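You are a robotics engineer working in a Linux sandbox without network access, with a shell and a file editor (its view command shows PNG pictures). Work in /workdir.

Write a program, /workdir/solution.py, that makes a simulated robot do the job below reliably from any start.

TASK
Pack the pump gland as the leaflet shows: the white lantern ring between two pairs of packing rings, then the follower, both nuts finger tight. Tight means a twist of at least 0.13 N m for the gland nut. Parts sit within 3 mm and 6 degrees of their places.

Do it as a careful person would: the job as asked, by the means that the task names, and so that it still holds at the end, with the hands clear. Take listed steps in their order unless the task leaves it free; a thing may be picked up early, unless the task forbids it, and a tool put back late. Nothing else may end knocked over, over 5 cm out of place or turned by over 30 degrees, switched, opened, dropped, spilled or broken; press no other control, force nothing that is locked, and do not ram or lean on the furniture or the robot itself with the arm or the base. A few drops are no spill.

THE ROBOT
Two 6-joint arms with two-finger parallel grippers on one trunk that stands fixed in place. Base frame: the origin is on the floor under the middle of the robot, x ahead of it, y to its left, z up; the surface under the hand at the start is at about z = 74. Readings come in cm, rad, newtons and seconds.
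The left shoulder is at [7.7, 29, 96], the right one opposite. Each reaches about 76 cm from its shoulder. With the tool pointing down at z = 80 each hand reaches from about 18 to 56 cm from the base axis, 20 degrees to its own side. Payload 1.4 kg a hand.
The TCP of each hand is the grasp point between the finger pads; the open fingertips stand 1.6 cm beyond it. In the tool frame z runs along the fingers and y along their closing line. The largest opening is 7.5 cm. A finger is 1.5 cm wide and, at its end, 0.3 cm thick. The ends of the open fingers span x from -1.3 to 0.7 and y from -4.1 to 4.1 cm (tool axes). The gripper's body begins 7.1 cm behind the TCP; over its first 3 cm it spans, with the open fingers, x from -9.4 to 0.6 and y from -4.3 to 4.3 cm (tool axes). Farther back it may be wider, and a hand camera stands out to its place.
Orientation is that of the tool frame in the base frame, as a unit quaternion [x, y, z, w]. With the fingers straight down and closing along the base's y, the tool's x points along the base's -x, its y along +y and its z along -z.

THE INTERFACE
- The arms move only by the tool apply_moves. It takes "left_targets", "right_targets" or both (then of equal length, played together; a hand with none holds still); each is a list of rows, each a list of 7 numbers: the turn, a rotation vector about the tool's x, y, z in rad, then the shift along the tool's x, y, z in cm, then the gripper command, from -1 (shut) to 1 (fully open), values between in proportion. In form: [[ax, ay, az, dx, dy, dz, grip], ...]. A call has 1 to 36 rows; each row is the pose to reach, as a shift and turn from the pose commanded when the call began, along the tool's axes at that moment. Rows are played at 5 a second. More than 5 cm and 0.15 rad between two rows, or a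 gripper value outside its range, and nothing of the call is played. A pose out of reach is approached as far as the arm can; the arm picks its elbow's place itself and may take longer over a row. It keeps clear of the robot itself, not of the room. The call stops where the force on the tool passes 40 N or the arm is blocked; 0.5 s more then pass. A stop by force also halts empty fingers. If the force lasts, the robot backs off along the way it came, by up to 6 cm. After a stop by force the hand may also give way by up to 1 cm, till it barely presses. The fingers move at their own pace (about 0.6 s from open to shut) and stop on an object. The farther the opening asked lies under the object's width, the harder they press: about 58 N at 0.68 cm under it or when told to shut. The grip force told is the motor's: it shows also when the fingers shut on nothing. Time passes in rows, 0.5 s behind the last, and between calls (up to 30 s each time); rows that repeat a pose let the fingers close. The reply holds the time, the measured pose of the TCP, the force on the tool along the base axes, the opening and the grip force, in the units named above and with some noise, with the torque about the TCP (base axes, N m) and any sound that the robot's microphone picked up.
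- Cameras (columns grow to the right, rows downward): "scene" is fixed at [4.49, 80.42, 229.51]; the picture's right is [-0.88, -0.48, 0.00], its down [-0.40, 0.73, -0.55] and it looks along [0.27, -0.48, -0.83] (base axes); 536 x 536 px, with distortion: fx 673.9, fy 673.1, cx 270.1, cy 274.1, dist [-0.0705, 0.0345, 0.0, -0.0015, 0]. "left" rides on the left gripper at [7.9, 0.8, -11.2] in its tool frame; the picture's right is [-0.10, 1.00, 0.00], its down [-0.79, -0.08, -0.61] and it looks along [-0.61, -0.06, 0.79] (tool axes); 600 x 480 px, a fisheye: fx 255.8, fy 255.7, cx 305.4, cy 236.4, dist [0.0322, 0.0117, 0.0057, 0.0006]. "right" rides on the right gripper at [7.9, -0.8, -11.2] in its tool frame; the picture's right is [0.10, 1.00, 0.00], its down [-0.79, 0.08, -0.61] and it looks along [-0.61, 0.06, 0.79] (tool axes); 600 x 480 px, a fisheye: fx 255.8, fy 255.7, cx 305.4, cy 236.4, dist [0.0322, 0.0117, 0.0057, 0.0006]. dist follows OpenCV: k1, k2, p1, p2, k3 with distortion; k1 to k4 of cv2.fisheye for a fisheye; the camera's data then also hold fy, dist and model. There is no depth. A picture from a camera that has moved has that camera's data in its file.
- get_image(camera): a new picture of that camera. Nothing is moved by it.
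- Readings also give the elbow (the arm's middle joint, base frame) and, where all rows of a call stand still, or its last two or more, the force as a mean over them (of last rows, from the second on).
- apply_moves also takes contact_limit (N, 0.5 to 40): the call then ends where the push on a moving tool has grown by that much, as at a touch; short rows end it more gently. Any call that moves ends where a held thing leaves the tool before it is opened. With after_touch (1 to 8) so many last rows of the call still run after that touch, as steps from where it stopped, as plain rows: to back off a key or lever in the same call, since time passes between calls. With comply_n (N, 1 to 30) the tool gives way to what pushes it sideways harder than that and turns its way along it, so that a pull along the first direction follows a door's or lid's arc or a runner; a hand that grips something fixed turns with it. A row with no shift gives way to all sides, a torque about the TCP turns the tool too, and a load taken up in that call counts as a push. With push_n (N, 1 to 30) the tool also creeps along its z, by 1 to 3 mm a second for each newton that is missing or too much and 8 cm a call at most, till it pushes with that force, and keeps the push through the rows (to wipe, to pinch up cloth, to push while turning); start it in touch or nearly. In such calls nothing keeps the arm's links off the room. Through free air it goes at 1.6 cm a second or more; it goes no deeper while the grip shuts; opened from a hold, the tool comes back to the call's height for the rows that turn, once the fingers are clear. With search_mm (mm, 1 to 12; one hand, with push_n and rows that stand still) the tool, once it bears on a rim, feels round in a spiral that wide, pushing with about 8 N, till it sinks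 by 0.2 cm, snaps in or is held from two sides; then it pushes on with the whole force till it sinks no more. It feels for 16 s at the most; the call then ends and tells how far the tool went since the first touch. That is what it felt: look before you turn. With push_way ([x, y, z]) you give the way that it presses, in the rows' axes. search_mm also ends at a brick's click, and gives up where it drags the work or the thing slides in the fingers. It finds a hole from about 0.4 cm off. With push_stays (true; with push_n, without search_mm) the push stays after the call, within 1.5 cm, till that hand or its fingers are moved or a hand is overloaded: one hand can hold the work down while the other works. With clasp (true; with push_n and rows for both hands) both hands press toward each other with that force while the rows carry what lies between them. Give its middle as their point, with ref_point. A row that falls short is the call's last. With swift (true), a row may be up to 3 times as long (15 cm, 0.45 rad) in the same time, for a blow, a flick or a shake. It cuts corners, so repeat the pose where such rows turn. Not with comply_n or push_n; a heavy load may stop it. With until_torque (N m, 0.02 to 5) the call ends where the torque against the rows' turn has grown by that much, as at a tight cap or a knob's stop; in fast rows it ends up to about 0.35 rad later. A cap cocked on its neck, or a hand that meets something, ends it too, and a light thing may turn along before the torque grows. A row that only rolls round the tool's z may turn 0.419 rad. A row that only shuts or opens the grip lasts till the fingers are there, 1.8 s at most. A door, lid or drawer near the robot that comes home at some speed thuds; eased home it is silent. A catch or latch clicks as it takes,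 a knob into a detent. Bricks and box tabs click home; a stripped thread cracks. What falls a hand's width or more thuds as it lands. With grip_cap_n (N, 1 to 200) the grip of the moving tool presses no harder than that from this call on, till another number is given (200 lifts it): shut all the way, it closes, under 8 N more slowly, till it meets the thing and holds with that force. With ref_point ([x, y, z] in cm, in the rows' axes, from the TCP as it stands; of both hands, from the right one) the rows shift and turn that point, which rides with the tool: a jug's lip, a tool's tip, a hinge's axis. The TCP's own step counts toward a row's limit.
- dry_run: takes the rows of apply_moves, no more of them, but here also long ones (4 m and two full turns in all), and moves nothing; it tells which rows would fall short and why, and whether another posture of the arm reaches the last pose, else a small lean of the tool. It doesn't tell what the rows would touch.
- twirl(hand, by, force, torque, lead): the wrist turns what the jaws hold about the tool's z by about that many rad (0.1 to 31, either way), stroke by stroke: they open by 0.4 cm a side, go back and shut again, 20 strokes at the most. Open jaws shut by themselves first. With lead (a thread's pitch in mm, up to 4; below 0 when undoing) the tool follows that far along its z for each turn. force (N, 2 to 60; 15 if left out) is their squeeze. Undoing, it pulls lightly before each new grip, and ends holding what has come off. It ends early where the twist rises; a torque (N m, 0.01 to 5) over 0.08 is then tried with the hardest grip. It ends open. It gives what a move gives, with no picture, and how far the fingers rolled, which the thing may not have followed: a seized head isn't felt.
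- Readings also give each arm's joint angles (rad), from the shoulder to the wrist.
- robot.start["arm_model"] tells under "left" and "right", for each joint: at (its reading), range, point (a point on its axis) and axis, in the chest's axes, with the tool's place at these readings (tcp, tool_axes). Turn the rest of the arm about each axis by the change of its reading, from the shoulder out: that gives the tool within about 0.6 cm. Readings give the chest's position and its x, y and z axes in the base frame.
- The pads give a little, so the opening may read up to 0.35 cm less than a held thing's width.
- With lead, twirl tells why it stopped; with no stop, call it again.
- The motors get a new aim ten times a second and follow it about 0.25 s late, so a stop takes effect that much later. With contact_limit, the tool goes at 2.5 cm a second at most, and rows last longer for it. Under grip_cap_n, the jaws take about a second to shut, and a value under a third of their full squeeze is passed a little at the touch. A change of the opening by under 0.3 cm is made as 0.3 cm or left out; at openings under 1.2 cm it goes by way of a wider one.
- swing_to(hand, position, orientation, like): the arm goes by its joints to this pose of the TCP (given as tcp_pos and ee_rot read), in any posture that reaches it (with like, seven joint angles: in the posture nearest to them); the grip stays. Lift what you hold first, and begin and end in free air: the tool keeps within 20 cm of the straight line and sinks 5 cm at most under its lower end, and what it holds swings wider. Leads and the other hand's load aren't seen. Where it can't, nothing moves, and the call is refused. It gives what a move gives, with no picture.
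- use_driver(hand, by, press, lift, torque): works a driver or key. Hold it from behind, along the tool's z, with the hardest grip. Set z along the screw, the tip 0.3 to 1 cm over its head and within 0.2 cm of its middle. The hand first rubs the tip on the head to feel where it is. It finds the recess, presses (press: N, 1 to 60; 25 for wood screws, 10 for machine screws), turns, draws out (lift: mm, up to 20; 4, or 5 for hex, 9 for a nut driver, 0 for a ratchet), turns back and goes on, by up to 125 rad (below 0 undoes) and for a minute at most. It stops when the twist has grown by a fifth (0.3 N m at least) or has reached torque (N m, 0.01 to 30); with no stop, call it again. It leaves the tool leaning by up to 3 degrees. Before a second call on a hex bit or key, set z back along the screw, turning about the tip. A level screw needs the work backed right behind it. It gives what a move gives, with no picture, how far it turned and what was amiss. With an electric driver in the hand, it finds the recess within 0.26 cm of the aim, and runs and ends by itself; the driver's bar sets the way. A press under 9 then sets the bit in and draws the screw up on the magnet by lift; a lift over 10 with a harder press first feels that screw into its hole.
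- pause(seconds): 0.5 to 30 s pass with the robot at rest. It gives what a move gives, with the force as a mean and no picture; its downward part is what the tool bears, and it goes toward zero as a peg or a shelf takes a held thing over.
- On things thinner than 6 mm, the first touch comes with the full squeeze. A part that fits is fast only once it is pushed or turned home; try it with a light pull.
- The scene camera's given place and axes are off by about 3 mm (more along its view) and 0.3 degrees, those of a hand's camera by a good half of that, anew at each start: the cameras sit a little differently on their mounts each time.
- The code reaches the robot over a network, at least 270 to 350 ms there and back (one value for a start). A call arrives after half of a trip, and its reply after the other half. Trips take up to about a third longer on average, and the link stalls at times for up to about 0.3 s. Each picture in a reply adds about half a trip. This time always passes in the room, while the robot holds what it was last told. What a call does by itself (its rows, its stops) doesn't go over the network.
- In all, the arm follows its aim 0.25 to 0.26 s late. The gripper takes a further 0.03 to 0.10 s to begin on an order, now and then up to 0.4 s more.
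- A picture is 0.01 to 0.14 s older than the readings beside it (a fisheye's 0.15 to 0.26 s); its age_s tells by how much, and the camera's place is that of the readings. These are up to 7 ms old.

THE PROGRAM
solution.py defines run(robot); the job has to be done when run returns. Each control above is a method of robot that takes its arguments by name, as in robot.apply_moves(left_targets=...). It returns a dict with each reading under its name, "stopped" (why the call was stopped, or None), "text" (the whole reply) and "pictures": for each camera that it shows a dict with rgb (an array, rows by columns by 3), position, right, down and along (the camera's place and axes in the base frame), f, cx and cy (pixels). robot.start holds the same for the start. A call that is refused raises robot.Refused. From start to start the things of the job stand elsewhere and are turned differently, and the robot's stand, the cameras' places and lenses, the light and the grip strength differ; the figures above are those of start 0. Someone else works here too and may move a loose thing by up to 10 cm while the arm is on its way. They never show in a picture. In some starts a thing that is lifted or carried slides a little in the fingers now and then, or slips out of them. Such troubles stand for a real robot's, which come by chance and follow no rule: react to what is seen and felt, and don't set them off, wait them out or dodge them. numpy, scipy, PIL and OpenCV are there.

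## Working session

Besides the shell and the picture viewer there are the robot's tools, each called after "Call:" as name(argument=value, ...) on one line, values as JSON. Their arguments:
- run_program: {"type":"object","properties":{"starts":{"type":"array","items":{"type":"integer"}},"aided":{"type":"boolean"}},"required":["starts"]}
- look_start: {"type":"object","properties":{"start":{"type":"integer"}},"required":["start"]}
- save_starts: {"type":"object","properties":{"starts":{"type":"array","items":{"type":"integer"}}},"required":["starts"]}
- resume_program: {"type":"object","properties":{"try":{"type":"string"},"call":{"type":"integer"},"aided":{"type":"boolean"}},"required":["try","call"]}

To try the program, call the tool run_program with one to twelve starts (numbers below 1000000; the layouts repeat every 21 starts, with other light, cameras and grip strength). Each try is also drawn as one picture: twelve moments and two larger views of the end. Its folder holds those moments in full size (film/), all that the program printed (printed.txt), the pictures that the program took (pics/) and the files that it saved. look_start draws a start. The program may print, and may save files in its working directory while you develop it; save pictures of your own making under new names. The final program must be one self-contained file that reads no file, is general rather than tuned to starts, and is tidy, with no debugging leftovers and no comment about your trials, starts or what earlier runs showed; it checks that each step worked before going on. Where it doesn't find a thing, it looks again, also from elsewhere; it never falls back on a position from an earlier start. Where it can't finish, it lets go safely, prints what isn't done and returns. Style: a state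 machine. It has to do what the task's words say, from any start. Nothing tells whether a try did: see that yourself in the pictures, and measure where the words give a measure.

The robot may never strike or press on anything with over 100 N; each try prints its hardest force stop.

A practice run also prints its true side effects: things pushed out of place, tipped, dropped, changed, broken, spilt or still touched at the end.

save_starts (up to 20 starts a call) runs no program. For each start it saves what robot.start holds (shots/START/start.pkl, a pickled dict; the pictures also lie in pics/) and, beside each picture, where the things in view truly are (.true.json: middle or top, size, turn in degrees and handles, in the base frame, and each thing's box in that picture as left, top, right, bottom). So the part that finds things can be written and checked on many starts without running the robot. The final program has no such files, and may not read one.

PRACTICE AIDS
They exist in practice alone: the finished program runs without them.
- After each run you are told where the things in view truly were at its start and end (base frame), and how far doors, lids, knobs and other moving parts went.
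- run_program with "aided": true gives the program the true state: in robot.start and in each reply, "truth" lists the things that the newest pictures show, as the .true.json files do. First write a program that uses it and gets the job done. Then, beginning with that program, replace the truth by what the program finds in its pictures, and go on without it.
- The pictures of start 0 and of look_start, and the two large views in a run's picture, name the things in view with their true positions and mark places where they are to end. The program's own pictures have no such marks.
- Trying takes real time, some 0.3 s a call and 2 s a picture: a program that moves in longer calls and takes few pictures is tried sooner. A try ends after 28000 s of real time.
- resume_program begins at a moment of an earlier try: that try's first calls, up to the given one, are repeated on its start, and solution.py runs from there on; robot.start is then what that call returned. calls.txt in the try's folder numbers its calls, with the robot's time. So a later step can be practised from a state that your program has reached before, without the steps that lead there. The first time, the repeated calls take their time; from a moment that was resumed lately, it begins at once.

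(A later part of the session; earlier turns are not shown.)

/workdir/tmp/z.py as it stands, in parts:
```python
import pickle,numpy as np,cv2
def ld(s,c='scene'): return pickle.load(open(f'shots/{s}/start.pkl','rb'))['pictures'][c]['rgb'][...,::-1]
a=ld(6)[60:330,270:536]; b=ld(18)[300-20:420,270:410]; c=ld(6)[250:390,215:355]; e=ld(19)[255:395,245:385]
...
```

View /workdir/tmp/leaf.png

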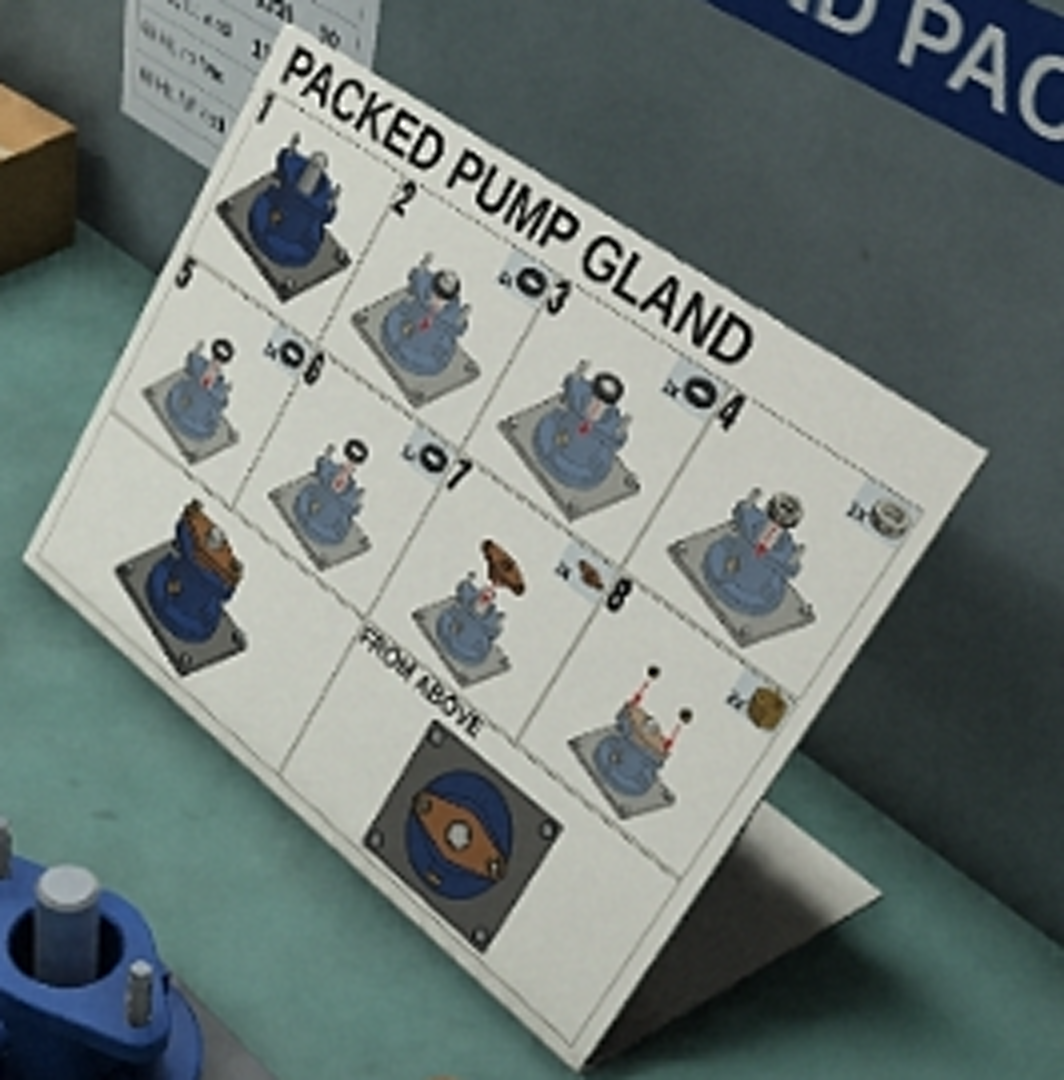

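View /workdir/tmp/pump.png

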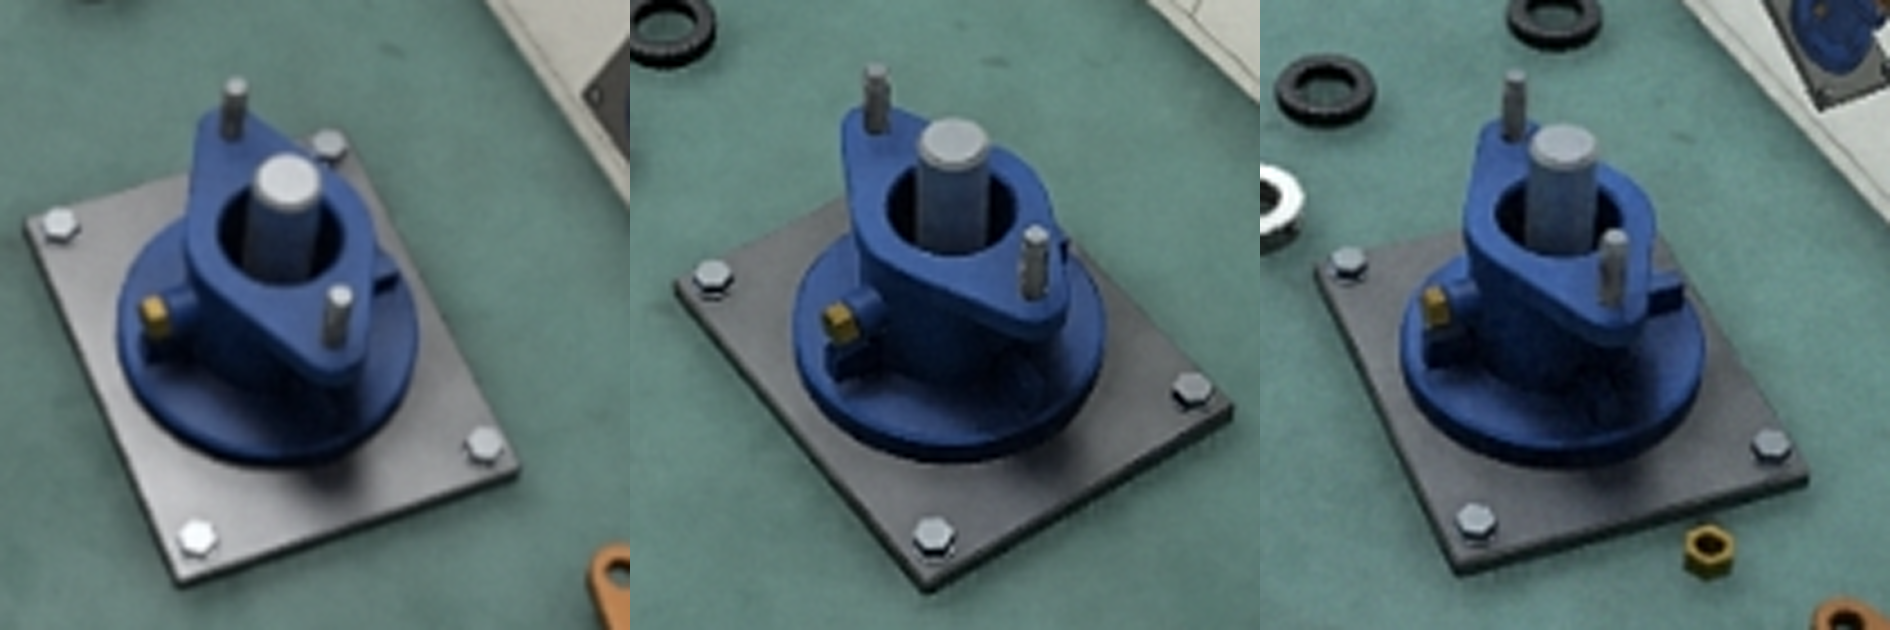

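```bash
cd /workdir; mkdir -p dev; cat > dev/geo.py <<'E'
import numpy as np, pickle, cv2
from scipy.spatial.transform import Rotation as Rot
def ld(s): return pickle.load(open(f'/workdir/shots/{s}/start.pkl','rb'))
def camR(p):
    R=np.array([p['right'],p['down'],p['along']],float).T
    u,_,v=np.linalg.svd(R); return u@v
def proj_c(p,X):
    X=np.asarray(X,float); d=np.asarray(p['dist'],float); fy=p.get('fy',p['f'])
    if p.get('model')=='fisheye':
        r=np.hypot(X[...,0],X[...,1])+1e-12; th=np.arctan2(r,X[...,2]); t2=th*th
        k=th*(1+t2*(d[0]+t2*(d[1]+t2*(d[2]+t2*d[3]))))/r
        return np.stack([p['f']*k*X[...,0]+p['cx'],fy*k*X[...,1]+p['cy']],-1)
    x=X[...,0]/X[...,2]; y=X[...,1]/X[...,2]; r2=x*x+y*y
    k=1+r2*(d[0]+r2*(d[1]+r2*d[4]))
    return np.stack([p['f']*(x*k+2*d[2]*x*y+d[3]*(r2+2*x*x))+p['cx'],fy*(y*k+d[2]*(r2+2*y*y)+2*d[3]*x*y)+p['cy']],-1)
def proj(p,X): return proj_c(p,(np.asarray(X,float)-p['position'])@camR(p))
def ray_c(p,uv):
    uv=np.asarray(uv,float); d=np.asarray(p['dist'],float); fy=p.get('fy',p['f'])
    x=(uv[...,0]-p['cx'])/p['f']; y=(uv[...,1]-p['cy'])/fy
    if p.get('model')=='fisheye':
        r=np.hypot(x,y)+1e-12; th=r.copy()
        for _ in range(12):
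            t2=th*th; th=r/(1+t2*(d[0]+t2*(d[1]+t2*(d[2]+t2*d[3]))))
        return np.stack([np.sin(th)*x/r,np.sin(th)*y/r,np.cos(th)],-1)
    a,b=x.copy(),y.copy()
    for _ in range(12):
        r2=a*a+b*b;k=1+r2*(d[0]+r2*(d[1]+r2*d[4]))
        a,b=(x-2*d[2]*a*b-d[3]*(r2+2*a*a))/k,(y-d[2]*(r2+2*b*b)-2*d[3]*a*b)/k
    v=np.stack([a,b,np.ones_like(a)],-1); return v/np.linalg.norm(v,axis=-1,keepdims=True)
def ray(p,uv): return ray_c(p,uv)@camR(p).T
def onplane(p,uv,z):
    r=ray(p,uv); return p['position']+r*((z-p['position'][2])/r[...,2])[...,None]
class Arm:
    def __init__(s,st,side):
        m=st['arm_model'][side]; s.at=np.array(m['at']); s.rng=np.array(m['range'])
        s.pt=np.array(m['point'])+st['chest position']; s.ax=np.array(m['axis'],float)
        s.tcp=np.array(m['tcp'])+st['chest position']; s.R=np.array(m['tool_axes']).T
        s.idx=[0,1,3,4,5,6]
    def fk(s,q,jac=False):
        R=np.eye(3);t=np.zeros(3);A=[];P=[]
        for i in s.idx:
            a=s.ax[i]/np.linalg.norm(s.ax[i])
            A.append(R@a);P.append(R@s.pt[i]+t)
            r=Rot.from_rotvec(a*(q[i]-s.at[i])).as_matrix()
            t=t+R@(s.pt[i]-r@s.pt[i]);R=R@r
        p=R@s.tcp+t;Rt=R@s.R
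        if not jac: return p,Rt
        J=np.array([np.r_[np.cross(a,p-b),a] for a,b in zip(A,P)]).T
        return p,Rt,J
    def ik(s,p,R,q0=None,it=60):
        q=np.array(s.at if q0 is None else q0,float);W=np.array([1,1,1,20,20,20.])
        for _ in range(it):
            pp,RR,J=s.fk(q,True)
            e=np.r_[p-pp,Rot.from_matrix(R@RR.T).as_rotvec()]*W
            if np.linalg.norm(e)<1e-3: break
            J=J*W[:,None]
            dq=J.T@np.linalg.solve(J@J.T+0.3*np.eye(6),e)
            dq*=min(1,0.3/np.abs(dq).max())
            q[s.idx]+=dq;q=np.clip(q,s.rng[:,0],s.rng[:,1])
        return q,np.linalg.norm(e)
def tool(yaw,tilt=0):
    return (Rot.from_euler('z',yaw)*Rot.from_euler('y',-tilt)*Rot.from_euler('y',np.pi)).as_matrix()
E
cat > tmp/a.py <<'E'
import sys;sys.path.insert(0,'/workdir/dev')
from geo import *
np.set_printoptions(precision=2,suppress=True,linewidth=200)
ims=[]
for s in range(20):
    st=ld(s);p=st['pictures']['scene']
    xs=np.arange(40,70,0.1);ys=np.arange(-26,4,0.1)
    X,Y=np.meshgrid(xs[::-1],ys[::-1],indexing='ij')
    uv=proj(p,np.stack([X,Y,np.full_like(X,75.0)],-1)).astype(np.float32)
    im=cv2.remap(p['rgb'][...,::-1].copy(),uv[...,0],uv[...,1],cv2.INTER_CUBIC)
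    for k in range(0,300,50): im[k,:,:]=im[k]//2+100; im[:,k]=im[:,k]//2+100
    cv2.putText(im,str(s),(5,25),0,1,(0,255,255),2);ims.append(im)
cv2.imwrite('tmp/m.jpg',np.vstack([np.hstack(ims[i*5:i*5+5]) for i in range(4)]))
st=ld(0);A=Arm(st,'right')
for z in (75,80,86,90):
  for tilt in (0,10,20,30,40):
    out=[]
    for yaw in (0,30,60,90,110):
        best=0;q=None
        for r in np.arange(35,80,0.5):
            q1,e=A.ik(np.array([6+r,-30,z]),(Rot.from_euler('y',-np.radians(tilt)).as_matrix()@tool(np.radians(yaw))),q)
            if e<0.05: best=r;q=q1
            elif best: break
        out.append(best)
    print(z,tilt,out)
E
python3 tmp/a.py
```

```text
75 0 [np.float64(49.0), np.float64(49.5), np.float64(51.0), np.float64(53.0), np.float64(54.5)]
75 10 [np.float64(53.0), np.float64(53.5), np.float64(55.0), np.float64(57.5), np.float64(59.0)]
75 20 [np.float64(57.5), np.float64(58.0), np.float64(59.5), np.float64(61.5), np.float64(63.0)]
75 30 [np.float64(61.5), np.float64(62.0), np.float64(63.5), np.float64(65.5), np.float64(66.5)]
75 40 [np.float64(65.5), np.float64(66.0), np.float64(67.0), np.float64(68.5), np.float64(69.5)]
80 0 [np.float64(48.5), np.float64(49.0), np.float64(50.5), np.float64(52.5), np.float64(54.0)]
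80 10 [np.float64(52.5), np.float64(53.0), np.float64(54.5), np.float64(57.0), np.float64(58.5)]
80 20 [np.float64(57.0), np.float64(57.5), np.float64(59.0), np.float64(61.0), np.float64(62.5)]
80 30 [np.float64(61.0), np.float64(61.5), np.float64(63.0), np.float64(65.0), np.float64(66.5)]
80 40 [np.float64(65.0), np.float64(65.5), np.float64(67.0), np.float64(68.5), np.float64(70.0)]
86 0 [np.float64(47.0), np.float64(47.5), np.float64(49.0), np.float64(51.0), np.float64(52.5)]
86 10 [np.float64(51.0), np.float64(52.0), np.float64(53.5), np.float64(55.5), np.float64(57.0)]
86 20 [np.float64(55.5), np.float64(56.0), np.float64(57.5), np.float64(60.0), np.float64(61.5)]
86 30 [np.float64(60.0), np.float64(60.5), np.float64(62.0), np.float64(64.0), np.float64(65.5)]
86 40 [np.float64(64.5), np.float64(65.0), np.float64(66.0), np.float64(68.0), np.float64(69.5)]
90 0 [np.float64(45.0), np.float64(45.5), np.float64(47.0), np.float64(49.5), np.float64(51.0)]
90 10 [np.float64(50.0), np.float64(50.5), np.float64(52.0), np.float64(54.5), np.float64(56.0)]
90 20 [np.float64(54.5), np.float64(55.0), np.float64(56.5), np.float64(58.5), np.float64(60.5)]
90 30 [np.float64(59.0), np.float64(59.5), np.float64(61.0), np.float64(63.0), np.float64(64.5)]
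90 40 [np.float64(63.0), np.float64(63.5), np.float64(65.0), np.float64(67.0), np.float64(68.5)]
```

View /workdir/tmp/m.jpg

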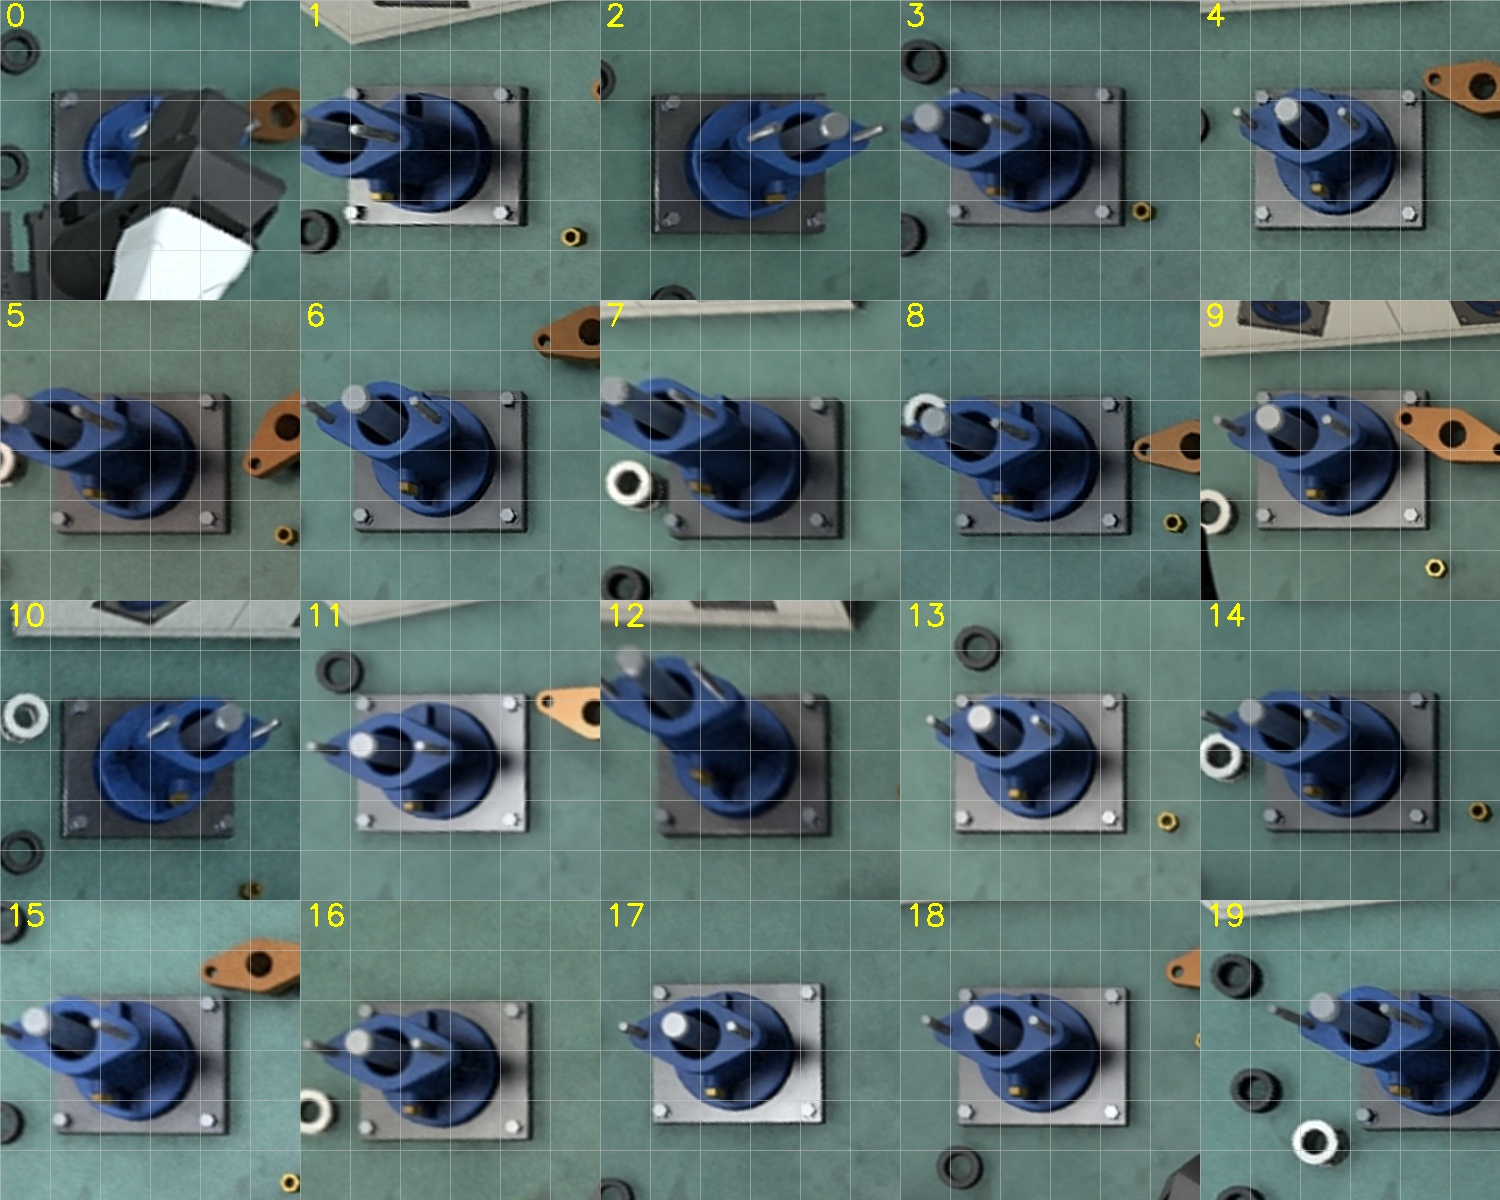

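```bash
cd /workdir; cat > dev/base0.py <<'E'
import numpy as np, pickle, time, cv2
from scipy.spatial.transform import Rotation as Rot
np.set_printoptions(precision=2,suppress=True,linewidth=200)
def tool(yaw,tilt=0):
    return (Rot.from_euler('z',np.radians(yaw))*Rot.from_euler('y',-np.radians(tilt))*Rot.from_euler('y',np.pi)).as_matrix()
class B:
    def __init__(s,robot):
        s.r=robot;s.st=robot.start;s.g={'left':1,'right':1};s.log=[]
    def pose(s,h): return np.array(s.st[h+'_tcp_pos']),Rot.from_quat(s.st[h+'_ee_rot']).as_matrix()
    def note(s,tag,rep):
        if 'left_tcp_pos' in rep: s.st=rep
        s.log.append((tag,rep))
    def move(s,h,p,R=None,g=None,step=2.5,rstep=0.1,hold=2,**kw):
        p0,R0=s.pose(h)
        if R is None: R=R0
        if g is not None: s.g[h]=g
        d=R0.T@(np.array(p)-p0);w=Rot.from_matrix(R0.T@R).as_rotvec()
        n=int(min(36-hold,max(1,np.ceil(max(np.linalg.norm(d)/step,np.linalg.norm(w)/rstep)))))
        rows=[[*(w*k/n),*(d*k/n),s.g[h]] for k in list(range(1,n+1))+[n]*hold]
        t=time.time()
        rep=s.r.apply_moves(**{h+'_targets':[[float(v) for v in r] for r in rows]},**kw);s.note('move',rep)
        p1,R1=s.pose(h)
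        print(h,'t',rep['t'],'err',p1-p,np.degrees(Rot.from_matrix(R1@R.T).as_rotvec()),'F',rep[h+'_force'],'w',rep[h+'_gripper_width'],rep[h+'_grasp_force'],rep['stopped'],list(rep.get('pictures',{})),'%.1fs'%(time.time()-t))
        return rep
    def look(s,c,tag='look'):
        t=time.time();rep=s.r.get_image(camera=c);s.log.append((tag,{**s.st,**rep}));print('look',c,list(rep),'%.1fs'%(time.time()-t));return rep['pictures'][c]
    def save(s): pickle.dump(s.log,open('log.pkl','wb'))
E
cat dev/base0.py > solution.py; cat >> solution.py <<'E'
def run(robot):
    b=B(robot)
    try:
        print(robot.start.get('truth'))
        b.move('left',[28,35,100],tool(0,0))
        print(b.st['text'])
        for p,yaw,tilt in [((45,-14,98),20,10),((50,-12,94),20,20),((54,-10,91),22,25),((54,-10,91),0,25),((54,-10,91),60,30),((54,-10,91),-20,35),((54,-14.7,90),20,20)]:
            b.move('right',p,tool(yaw,tilt));b.move('right',p,tool(yaw,tilt));b.look('right')
        b.look('scene')
        b.move('right',[45,-20,98],tool(10,10),g=-1);b.look('right')
        b.move('right',[55,-24,84],tool(10,25),g=0);b.look('right')
        b.move('right',[30,-40,100],tool(0,0),g=1)
        for p,yaw,tilt in [((45,10,90),-20,15),((52,4,82),-30,35),((50,-4,96),-38,35),((54,-10,91),-40,42)]:
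            b.move('left',p,tool(yaw,tilt));b.move('left',p,tool(yaw,tilt));b.look('left')
        b.look('scene')
        print(b.st.get('truth'))
    finally: b.save()
E
```

```text
(no output)
```

Call:
run_program(starts=[6], aided=true)

```text
start 6: the program ran to its end; ended at 67 s after 41 calls; force stops 0; side effects: none; picture: runs/003_start6/film.png
truly, at the start (base frame, cm): packing ring middle [47.7, 7.3, 74.5], turned -102.0 degrees; packing ring middle [41.2, 14.7, 74.5], turned -90.0 degrees; lantern ring middle [64.9, 16.8, 74.7], turned -111.0 degrees; packing ring middle [54.3, 11.1, 74.5], turned -88.0 degrees; packing ring middle [55.9, 23.1, 74.5], turned -75.0 degrees; gland follower middle [65.8, -26.2, 75.3], turned -80.0 degrees; gland nut middle [46.0, -33.7, 74.5], turned -71.0 degrees; gland nut middle [50.9, -34.4, 74.5], turned -101.0 degrees
truly, at the end (base frame, cm): packing ring middle [47.7, 7.3, 74.5], turned -102.0 degrees; packing ring middle [41.2, 14.7, 74.5], turned -90.0 degrees; lantern ring middle [64.9, 16.8, 74.7], turned -111.0 degrees; packing ring middle [54.3, 11.1, 74.5], turned -88.0 degrees; packing ring middle [55.9, 23.1, 74.5], turned -75.0 degrees; gland follower middle [65.8, -26.2, 75.3], turned -80.0 degrees; gland nut middle [46.0, -33.7, 74.5], turned -71.0 degrees; gland nut middle [50.9, -34.4, 74.5], turned -101.0 degrees; leaflet middle [81.7, -1.6, 87.3], turned -91.0 degrees
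'text', 'taken', 'truth', 'pictures'] 1.5s
right t 43.1 err [-0.58 -0.39  2.21] [-0.45 -0.55 -1.41] F [-0.1, 1.1, 2.3] w 3.79 0.0 None [] 2.4s
look right ['stopped', 'text', 'taken', 'truth', 'pictures'] 2.0s
right t 47.5 err [ 0.72 -0.04 -1.81] [0.92 0.46 0.  ] F [2.4, -0.2, 0.3] w 7.49 0.0 None [] 3.5s
left t 51.3 err [-0.9   0.34  1.22] [-0.35 -0.14 -1.43] F [-6.9, 3.2, -1.7] w 7.49 0.0 None [] 3.8s
left t 52.8 err [ 0.22 -0.09  0.15] [-0.08 -0.39 -0.21] F [-7.3, 3.5, -1.0] w 7.49 0.0 None [] 1.7s
look left ['stopped', 'text', 'taken', 'truth', 'pictures'] 1.5s
left t 55.6 err [1.58 0.01 0.92] [-0.29 -1.77  2.88] F [1.1, -0.9, 1.7] w 7.49 0.1 None [] 2.5s
left t 57.1 err [-0.07  0.13 -0.76] [ 0.3   0.6  -0.09] F [2.8, -0.6, 1.3] w 7.49 0.0 None [] 1.3s
look left ['stopped', 'text', 'taken', 'truth', 'pictures'] 2.2s
left t 60.4 err [-0.33 -0.22 -0.52] [-0.42 -0.19 -0.95] F [-5.2, 4.9, -3.0] w 7.49 0.2 None [] 2.4s
left t 61.9 err [-0.05 -0.22  1.22] [-0.89 -1.02 -0.76] F [-7.0, 5.2, -3.0] w 7.49 0.0 None [] 1.3s
look left ['stopped', 'text', 'taken', 'truth', 'pictures'] 1.7s
left t 64.5 err [-0.63  0.87 -0.94] [ 2.11  2.55 -0.18] F [-8.8, 7.3, -1.8] w 7.49 0.1 None [] 2.1s
left t 66.0 err [ 0.48 -0.25 -0.14] [-0.6  -0.79 -0.36] F [4.2, -2.9, 1.3] w 7.49 0.0 None [] 1.1s
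look left ['stopped', 'text', 'taken', 'truth', 'pictures'] 1.5s
look scene ['stopped', 'text', 'taken', 'truth', 'pictures'] 1.2s
[{'name': 'packing ring', 'centre': [47.7, 7.3, 74.5], 'size': [4.4, 4.4, 1.0], 'yaw': -102.0, 'tilt': 0, 'foot_top_z': [74.0, 75.0]}, {'name': 'lantern ring', 'centre': [64.9, 16.8, 74.7], 'size': [4.4, 4.4, 1.4], 'yaw': -111.0, 'tilt': 0, 'foot_top_z': [74.0, 75.4]}, {'name': 'packing ring', 'centre': [54.3, 11.1, 74.5], 'size': [4.4, 4.4, 1.0], 'yaw': -88.0, 'tilt': 0, 'foot_top_z': [74.0, 75.0]}, {'name': 'packing ring', 'centre': [55.9, 23.1, 74.5], 'size': [4.4, 4.4, 1.0], 'yaw': -75.0, 'tilt': 0, 'foot_top_z': [74.0, 75.0]}, {'name': 'gland follower', 'centre': [65.8, -26.2, 75.3], 'size': [11.8, 5.2, 2.6], 'yaw': -80.0, 'tilt': 0, 'foot_top_z': [74.0, 76.6]}, {'name': 'gland nut', 'centre': [46.0, -33.7, 74.5], 'size': [2.0, 1.7, 1.0], 'yaw': -71.0, 'tilt': 0, 'foot_top_z': [74.0, 75.0]}, {'name': 'gland nut', 'centre': [50.9, -34.4, 74.5], 'size': [2.0, 1.7, 1.0], 'yaw': -101.0, 'tilt': 0, 'foot_top_z': [74.0, 75.0]}, {'name': 'leaflet', 'centre': [81.7, -1.6, 87.3], 'size': [42.0, 19.3, 26.5], 'yaw': -91.0, 'tilt': 0, 'foot_top_z': [74.0, 100.5]}]
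```

```bash
cd /workdir; ls runs/003_start6 runs/003_start6/*/ | head -80; cat runs/003_start6/printed.txt | cut -c1-220 | head -60; head -20 runs/003_start6/calls.txt | cut -c1-200
```

```text
runs/003_start6:
calls.txt
film
film.png
log.pkl
pics
printed.txt
solution.py

runs/003_start6/film/:
00_0s.png
01_6s.png
02_11s.png
03_23s.png
04_30s.png
05_35s.png
06_37s.png
07_43s.png
08_51s.png
09_62s.png
10_67s.png
11_67s.png

runs/003_start6/pics/:
000_left.json
000_left.png
000_right.json
000_right.png
000_scene.json
000_scene.png
005_right.json
005_right.png
009_right.json
009_right.png
012_right.json
012_right.png
016_right.json
016_right.png
020_right.json
020_right.png
024_right.json
024_right.png
028_right.json
028_right.png
029_scene.json
029_scene.png
031_right.json
031_right.png
034_right.json
034_right.png
039_left.json
039_left.png
043_left.json
043_left.png
046_left.json
046_left.png
050_left.json
050_left.png
051_scene.json
051_scene.png
[{'name': 'packing ring', 'centre': [47.7, 7.3, 74.5], 'size': [4.4, 4.4, 1.0], 'yaw': -102.0, 'tilt': 0, 'foot_top_z': [74.0, 75.0]}, {'name': 'packing ring', 'centre': [41.2, 14.7, 74.5], 'size': [4.4, 4.4, 1.0], 'yaw'
left t 2.7 err [ 0.   -0.15 -0.06] [0.57 1.49 0.8 ] F [5.4, -0.2, 2.4] w 7.49 0.0 None [] 2.5s
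t: 2.7
left_tcp_pos: [28.0, 34.85, 99.94]
left_ee_rot: [-0.007, 1.0, 0.005, -0.013]
left_force: [5.4, -0.2, 2.4]
left_mean force: [4.78, 0.46, 2.54]
left_wrist_torque: [0.05, 0.06, 0.05]
left_gripper_width: 7.49
left_grasp_force: 0.0
left_joint angles: [-0.175, 0.007, 0.0, 1.745, 1.412, 1.587, -0.162]
left_elbow: [8.19, 30.4, 122.41]
right_tcp_pos: [25.13, -10.03, 101.62]
right_ee_rot: [-0.007, 1.0, 0.01, -0.003]
right_force: [0.3, 0.4, 1.2]
right_mean force: [-0.09, 0.17, 0.01]
right_wrist_torque: [-0.06, 0.01, 0.02]
right_gripper_width: 7.49
right_grasp_force: 0.1
right_joint angles: [0.695, 0.141, 0.0, 1.531, 1.461, 1.552, 0.682]
right_elbow: [10.41, -26.3, 122.09]
left joints allow a turn about the tool's z of: [1.92, -2.443]
chest position: [-0.0, 0.01, 96.01]
chest axes: [[1.0, 0.0, 0.0], [0.0, 1.0, 0.0], [0.0, 0.0, 1.0]]
right t 5.8 err [-0.79  0.3   0.19] [ 0.45  0.88 -0.41] F [-8.5, -3.0, -4.6] w 7.49 0.2 None [] 2.3s
right t 7.2 err [-0.03  0.13  0.12] [0.4  0.04 0.51] F [-9.8, -3.5, -3.8] w 7.49 0.0 None [] 1.8s
look right ['stopped', 'text', 'taken', 'truth', 'pictures'] 1.8s
right t 9.8 err [0.59 0.18 1.14] [ 0.47 -1.58  0.15] F [1.0, 0.7, 2.0] w 7.49 0.2 None [] 1.6s
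right t 11.2 err [ 0.14 -0.02  0.1 ] [ 0.01 -0.36  0.22] F [0.8, 1.6, 3.6] w 7.49 0.0 None [] 1.3s
look right ['stopped', 'text', 'taken', 'truth', 'pictures'] 2.0s
right t 13.7 err [-0.76 -0.77 -1.16] [-1.38  2.46 -0.95] F [-8.3, -3.7, -1.8] w 7.49 0.0 None [] 1.6s
right t 15.2 err [ 0.37 -0.27 -0.5 ] [-0.28 -0.35 -0.23] F [-4.7, -1.1, -1.3] w 7.49 0.1 None [] 1.2s
look right ['stopped', 'text', 'taken', 'truth', 'pictures'] 1.6s
right t 17.8 err [0.49 0.12 0.38] [ 1.39 -1.38  1.13] F [-8.7, -4.6, -2.0] w 7.49 0.0 None [] 1.8s
right t 19.2 err [ 0.08 -0.03  0.55] [ 0.09 -0.77  0.14] F [-9.5, -5.3, -2.1] w 7.49 0.1 None [] 1.8s
look right ['stopped', 'text', 'taken', 'truth', 'pictures'] 1.6s
right t 23.3 err [-0.42  0.11 -1.92] [-2.05  1.78 -1.46] F [-4.2, -0.3, -3.3] w 7.49 0.2 None [] 2.9s
right t 24.8 err [ 0.12  0.01 -0.87] [-0.36  0.85  0.33] F [1.6, 1.7, -1.9] w 7.49 0.0 None [] 1.9s
look right ['stopped', 'text', 'taken', 'truth', 'pictures'] 2.2s
right t 29.6 err [-0.03 -0.22  2.64] [ 2.33 -1.92  1.28] F [-8.2, -6.0, -2.7] w 7.49 0.0 None [] 3.9s
right t 31.3 err [ 0.13 -0.03 -0.3 ] [-0.18  0.26 -0.37] F [-8.7, -6.4, -2.7] w 7.49 0.1 None [] 2.0s
look right ['stopped', 'text', 'taken', 'truth', 'pictures'] 1.6s
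right t 34.7 err [0.03 0.38 0.52] [-1.03 -1.46 -0.82] F [-10.9, -2.1, -2.2] w 7.49 0.0 None [] 2.6s
right t 36.2 err [ 0.06  0.08 -0.04] [-0.03 -0.23 -0.37] F [-9.0, -2.6, -1.3] w 7.49 0.0 None [] 1.8s
look right ['stopped', 'text', 'taken', 'truth', 'pictures'] 1.7s
look scene ['stopped', 'text', 'taken', 'truth', 'pictures'] 1.3s
right t 39.8 err [ 0.84 -0.06 -1.37] [0.45 1.5  1.8 ] F [8.5, 2.6, 2.0] w 0.0 34.1 None [] 2.4s
look right ['stopped', 'text', 'taken', 'truth', 'pictures'] 1.5s
right t 43.1 err [-0.58 -0.39  2.21] [-0.45 -0.55 -1.41] F [-0.1, 1.1, 2.3] w 3.79 0.0 None [] 2.4s
look right ['stopped', 'text', 'taken', 'truth', 'pictures'] 2.0s
right t 47.5 err [ 0.72 -0.04 -1.81] [0.92 0.46 0.  ] F [2.4, -0.2, 0.3] w 7.49 0.0 None [] 3.5s
left t 51.3 err [-0.9   0.34  1.22] [-0.35 -0.14 -1.43] F [-6.9, 3.2, -1.7] w 7.49 0.0 None [] 3.8s
left t 52.8 err [ 0.22 -0.09  0.15] [-0.08 -0.39 -0.21] F [-7.3, 3.5, -1.0] w 7.49 0.0 None [] 1.7s
look left ['stopped', 'text', 'taken', 'truth', 'pictures'] 1.5s
left t 55.6 err [1.58 0.01 0.92] [-0.29 -1.77  2.88] F [1.1, -0.9, 1.7] w 7.49 0.1 None [] 2.5s
left t 57.1 err [-0.07  0.13 -0.76] [ 0.3   0.6  -0.09] F [2.8, -0.6, 1.3] w 7.49 0.0 None [] 1.3s
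look left ['stopped', 'text', 'taken', 'truth', 'pictures'] 2.2s
left t 60.4 err [-0.33 -0.22 -0.52] [-0.42 -0.19 -0.95] F [-5.2, 4.9, -3.0] w 7.49 0.2 None [] 2.4s
left t 61.9 err [-0.05 -0.22  1.22] [-0.89 -1.02 -0.76] F [-7.0, 5.2, -3.0] w 7.49 0.0 None [] 1.3s
look left ['stopped', 'text', 'taken', 'truth', 'pictures'] 1.7s
1 2.7 s apply_moves
2 5.8 s apply_moves
3 7.2 s apply_moves
4 7.7 s get_image
5 9.8 s apply_moves
6 11.2 s apply_moves
7 11.6 s get_image
8 13.7 s apply_moves
9 15.2 s apply_moves
10 15.5 s get_image
11 17.8 s apply_moves
12 19.2 s apply_moves
13 19.6 s get_image
14 23.3 s apply_moves
15 24.8 s apply_moves
16 25.1 s get_image
17 29.6 s apply_moves
18 31.3 s apply_moves
19 31.6 s get_image
20 34.7 s apply_moves
```

View /workdir/runs/003_start6/film.png

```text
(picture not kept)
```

```bash
cd /workdir; cat > dev/mont.py <<'E'
import sys,cv2,numpy as np
out=sys.argv[1];cols=int(sys.argv[2]);sc=float(sys.argv[3]);crop=sys.argv[4];fs=sys.argv[5:]
ims=[]
for f in fs:
    im=cv2.imread(f)
    if crop!='-':
        a,b,c,d=map(int,crop.split(','));im=im[b:d,a:c]
    im=cv2.resize(im,None,fx=sc,fy=sc,interpolation=cv2.INTER_CUBIC if sc>1 else cv2.INTER_AREA)
    if ims and im.shape!=ims[0].shape: im=cv2.resize(im,ims[0].shape[1::-1])
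    cv2.putText(im,f.split('/')[-1][:-4],(5,18),0,.6,(0,255,255),1);ims.append(im)
while len(ims)%cols: ims.append(np.zeros_like(ims[0]))
cv2.imwrite(out,np.vstack([np.hstack(ims[i:i+cols]) for i in range(0,len(ims),cols)]))
E
cd runs/003_start6/pics; python3 /workdir/dev/mont.py /workdir/tmp/m.jpg 3 1 - 005_right.png 009_right.png 012_right.png 020_right.png 024_right.png 031_right.png 034_right.png 043_left.png 050_left.png
```

```text
(no output)
```

View /workdir/tmp/m.jpg

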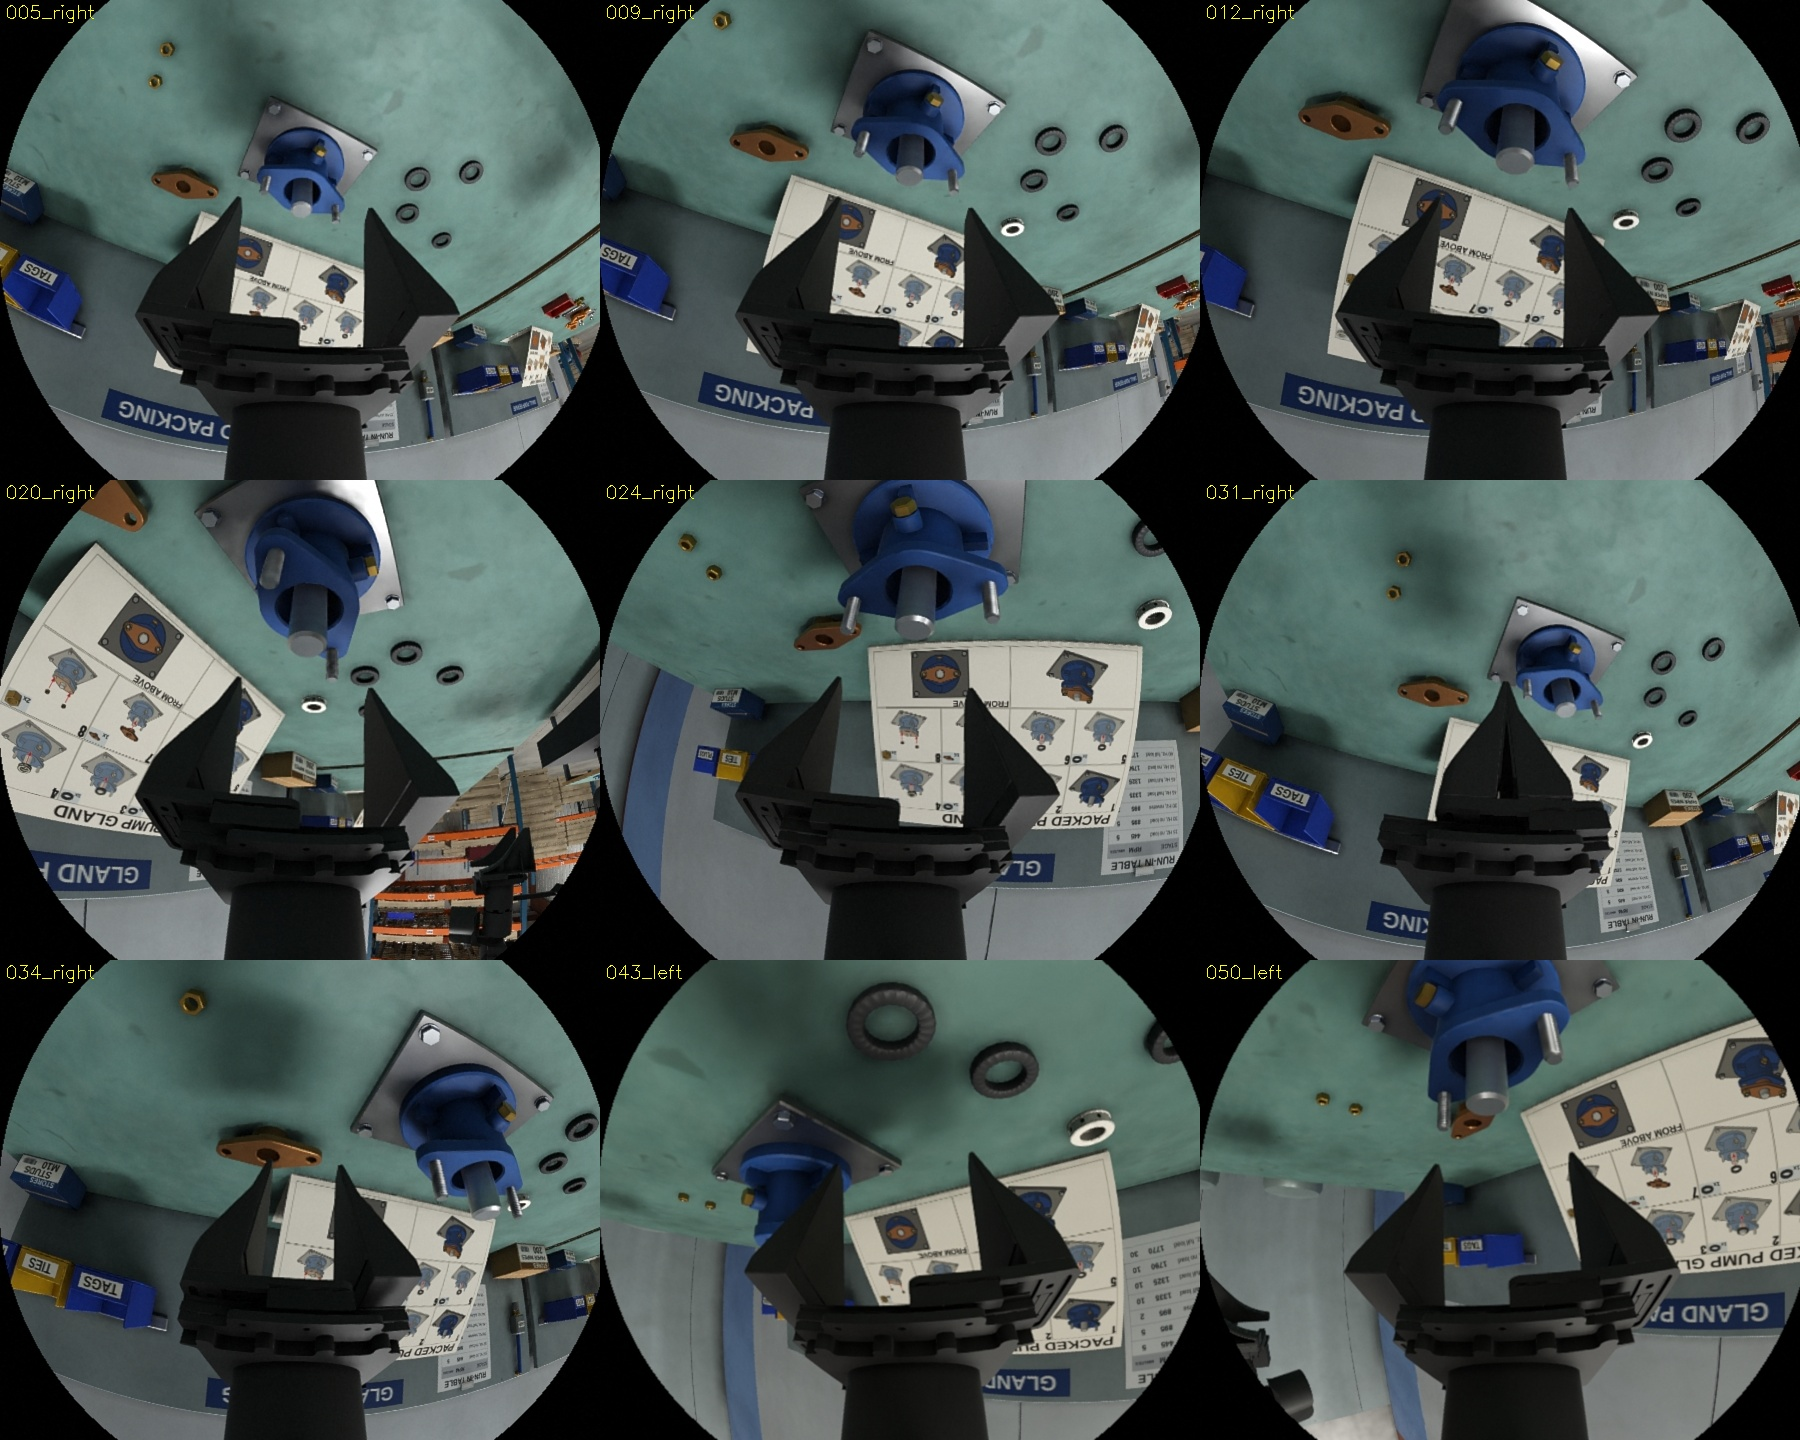

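```bash
cd /workdir; cat > dev/zoom.py <<'E'
import sys,cv2,numpy as np
def zoom(im,a,b,c,d,sc,grid=20,gam=1.0):
    im=im[b:d,a:c]
    im=(255*(im/255.)**gam).astype(np.uint8)
    im=cv2.resize(im,None,fx=sc,fy=sc,interpolation=cv2.INTER_CUBIC)
    if grid:
      for x in range((a//grid+1)*grid,c,grid):
        X=int((x-a+.5)*sc); cv2.putText(im,str(x),(X-12,12),0,.4,(0,255,255),1)
        for y in range((b//grid+1)*grid,d,grid):
            Y=int((y-b+.5)*sc); cv2.circle(im,(X,Y),1,(0,255,255),-1)
      for y in range((b//grid+1)*grid,d,grid):
        cv2.putText(im,str(y),(0,int((y-b+.5)*sc)+4),0,.4,(0,255,255),1)
    return im
if __name__=='__main__':
    out=sys.argv[1];sc=float(sys.argv[2]);ims=[]
    for s in sys.argv[3:]:
        f,c=s.split(':');ims.append(zoom(cv2.imread(f),*map(int,c.split(',')),sc,gam=0.75))
    H=max(i.shape[0] for i in ims)
    cv2.imwrite(out,np.hstack([np.pad(i,((0,H-i.shape[0]),(0,0),(0,0))) for i in ims]))
E
cd runs/003_start6/pics; python3 /workdir/dev/zoom.py /workdir/tmp/m.jpg 4.5 009_right.png:220,20,420,210 024_right.png:200,0,430,170
```

```text
(no output)
```

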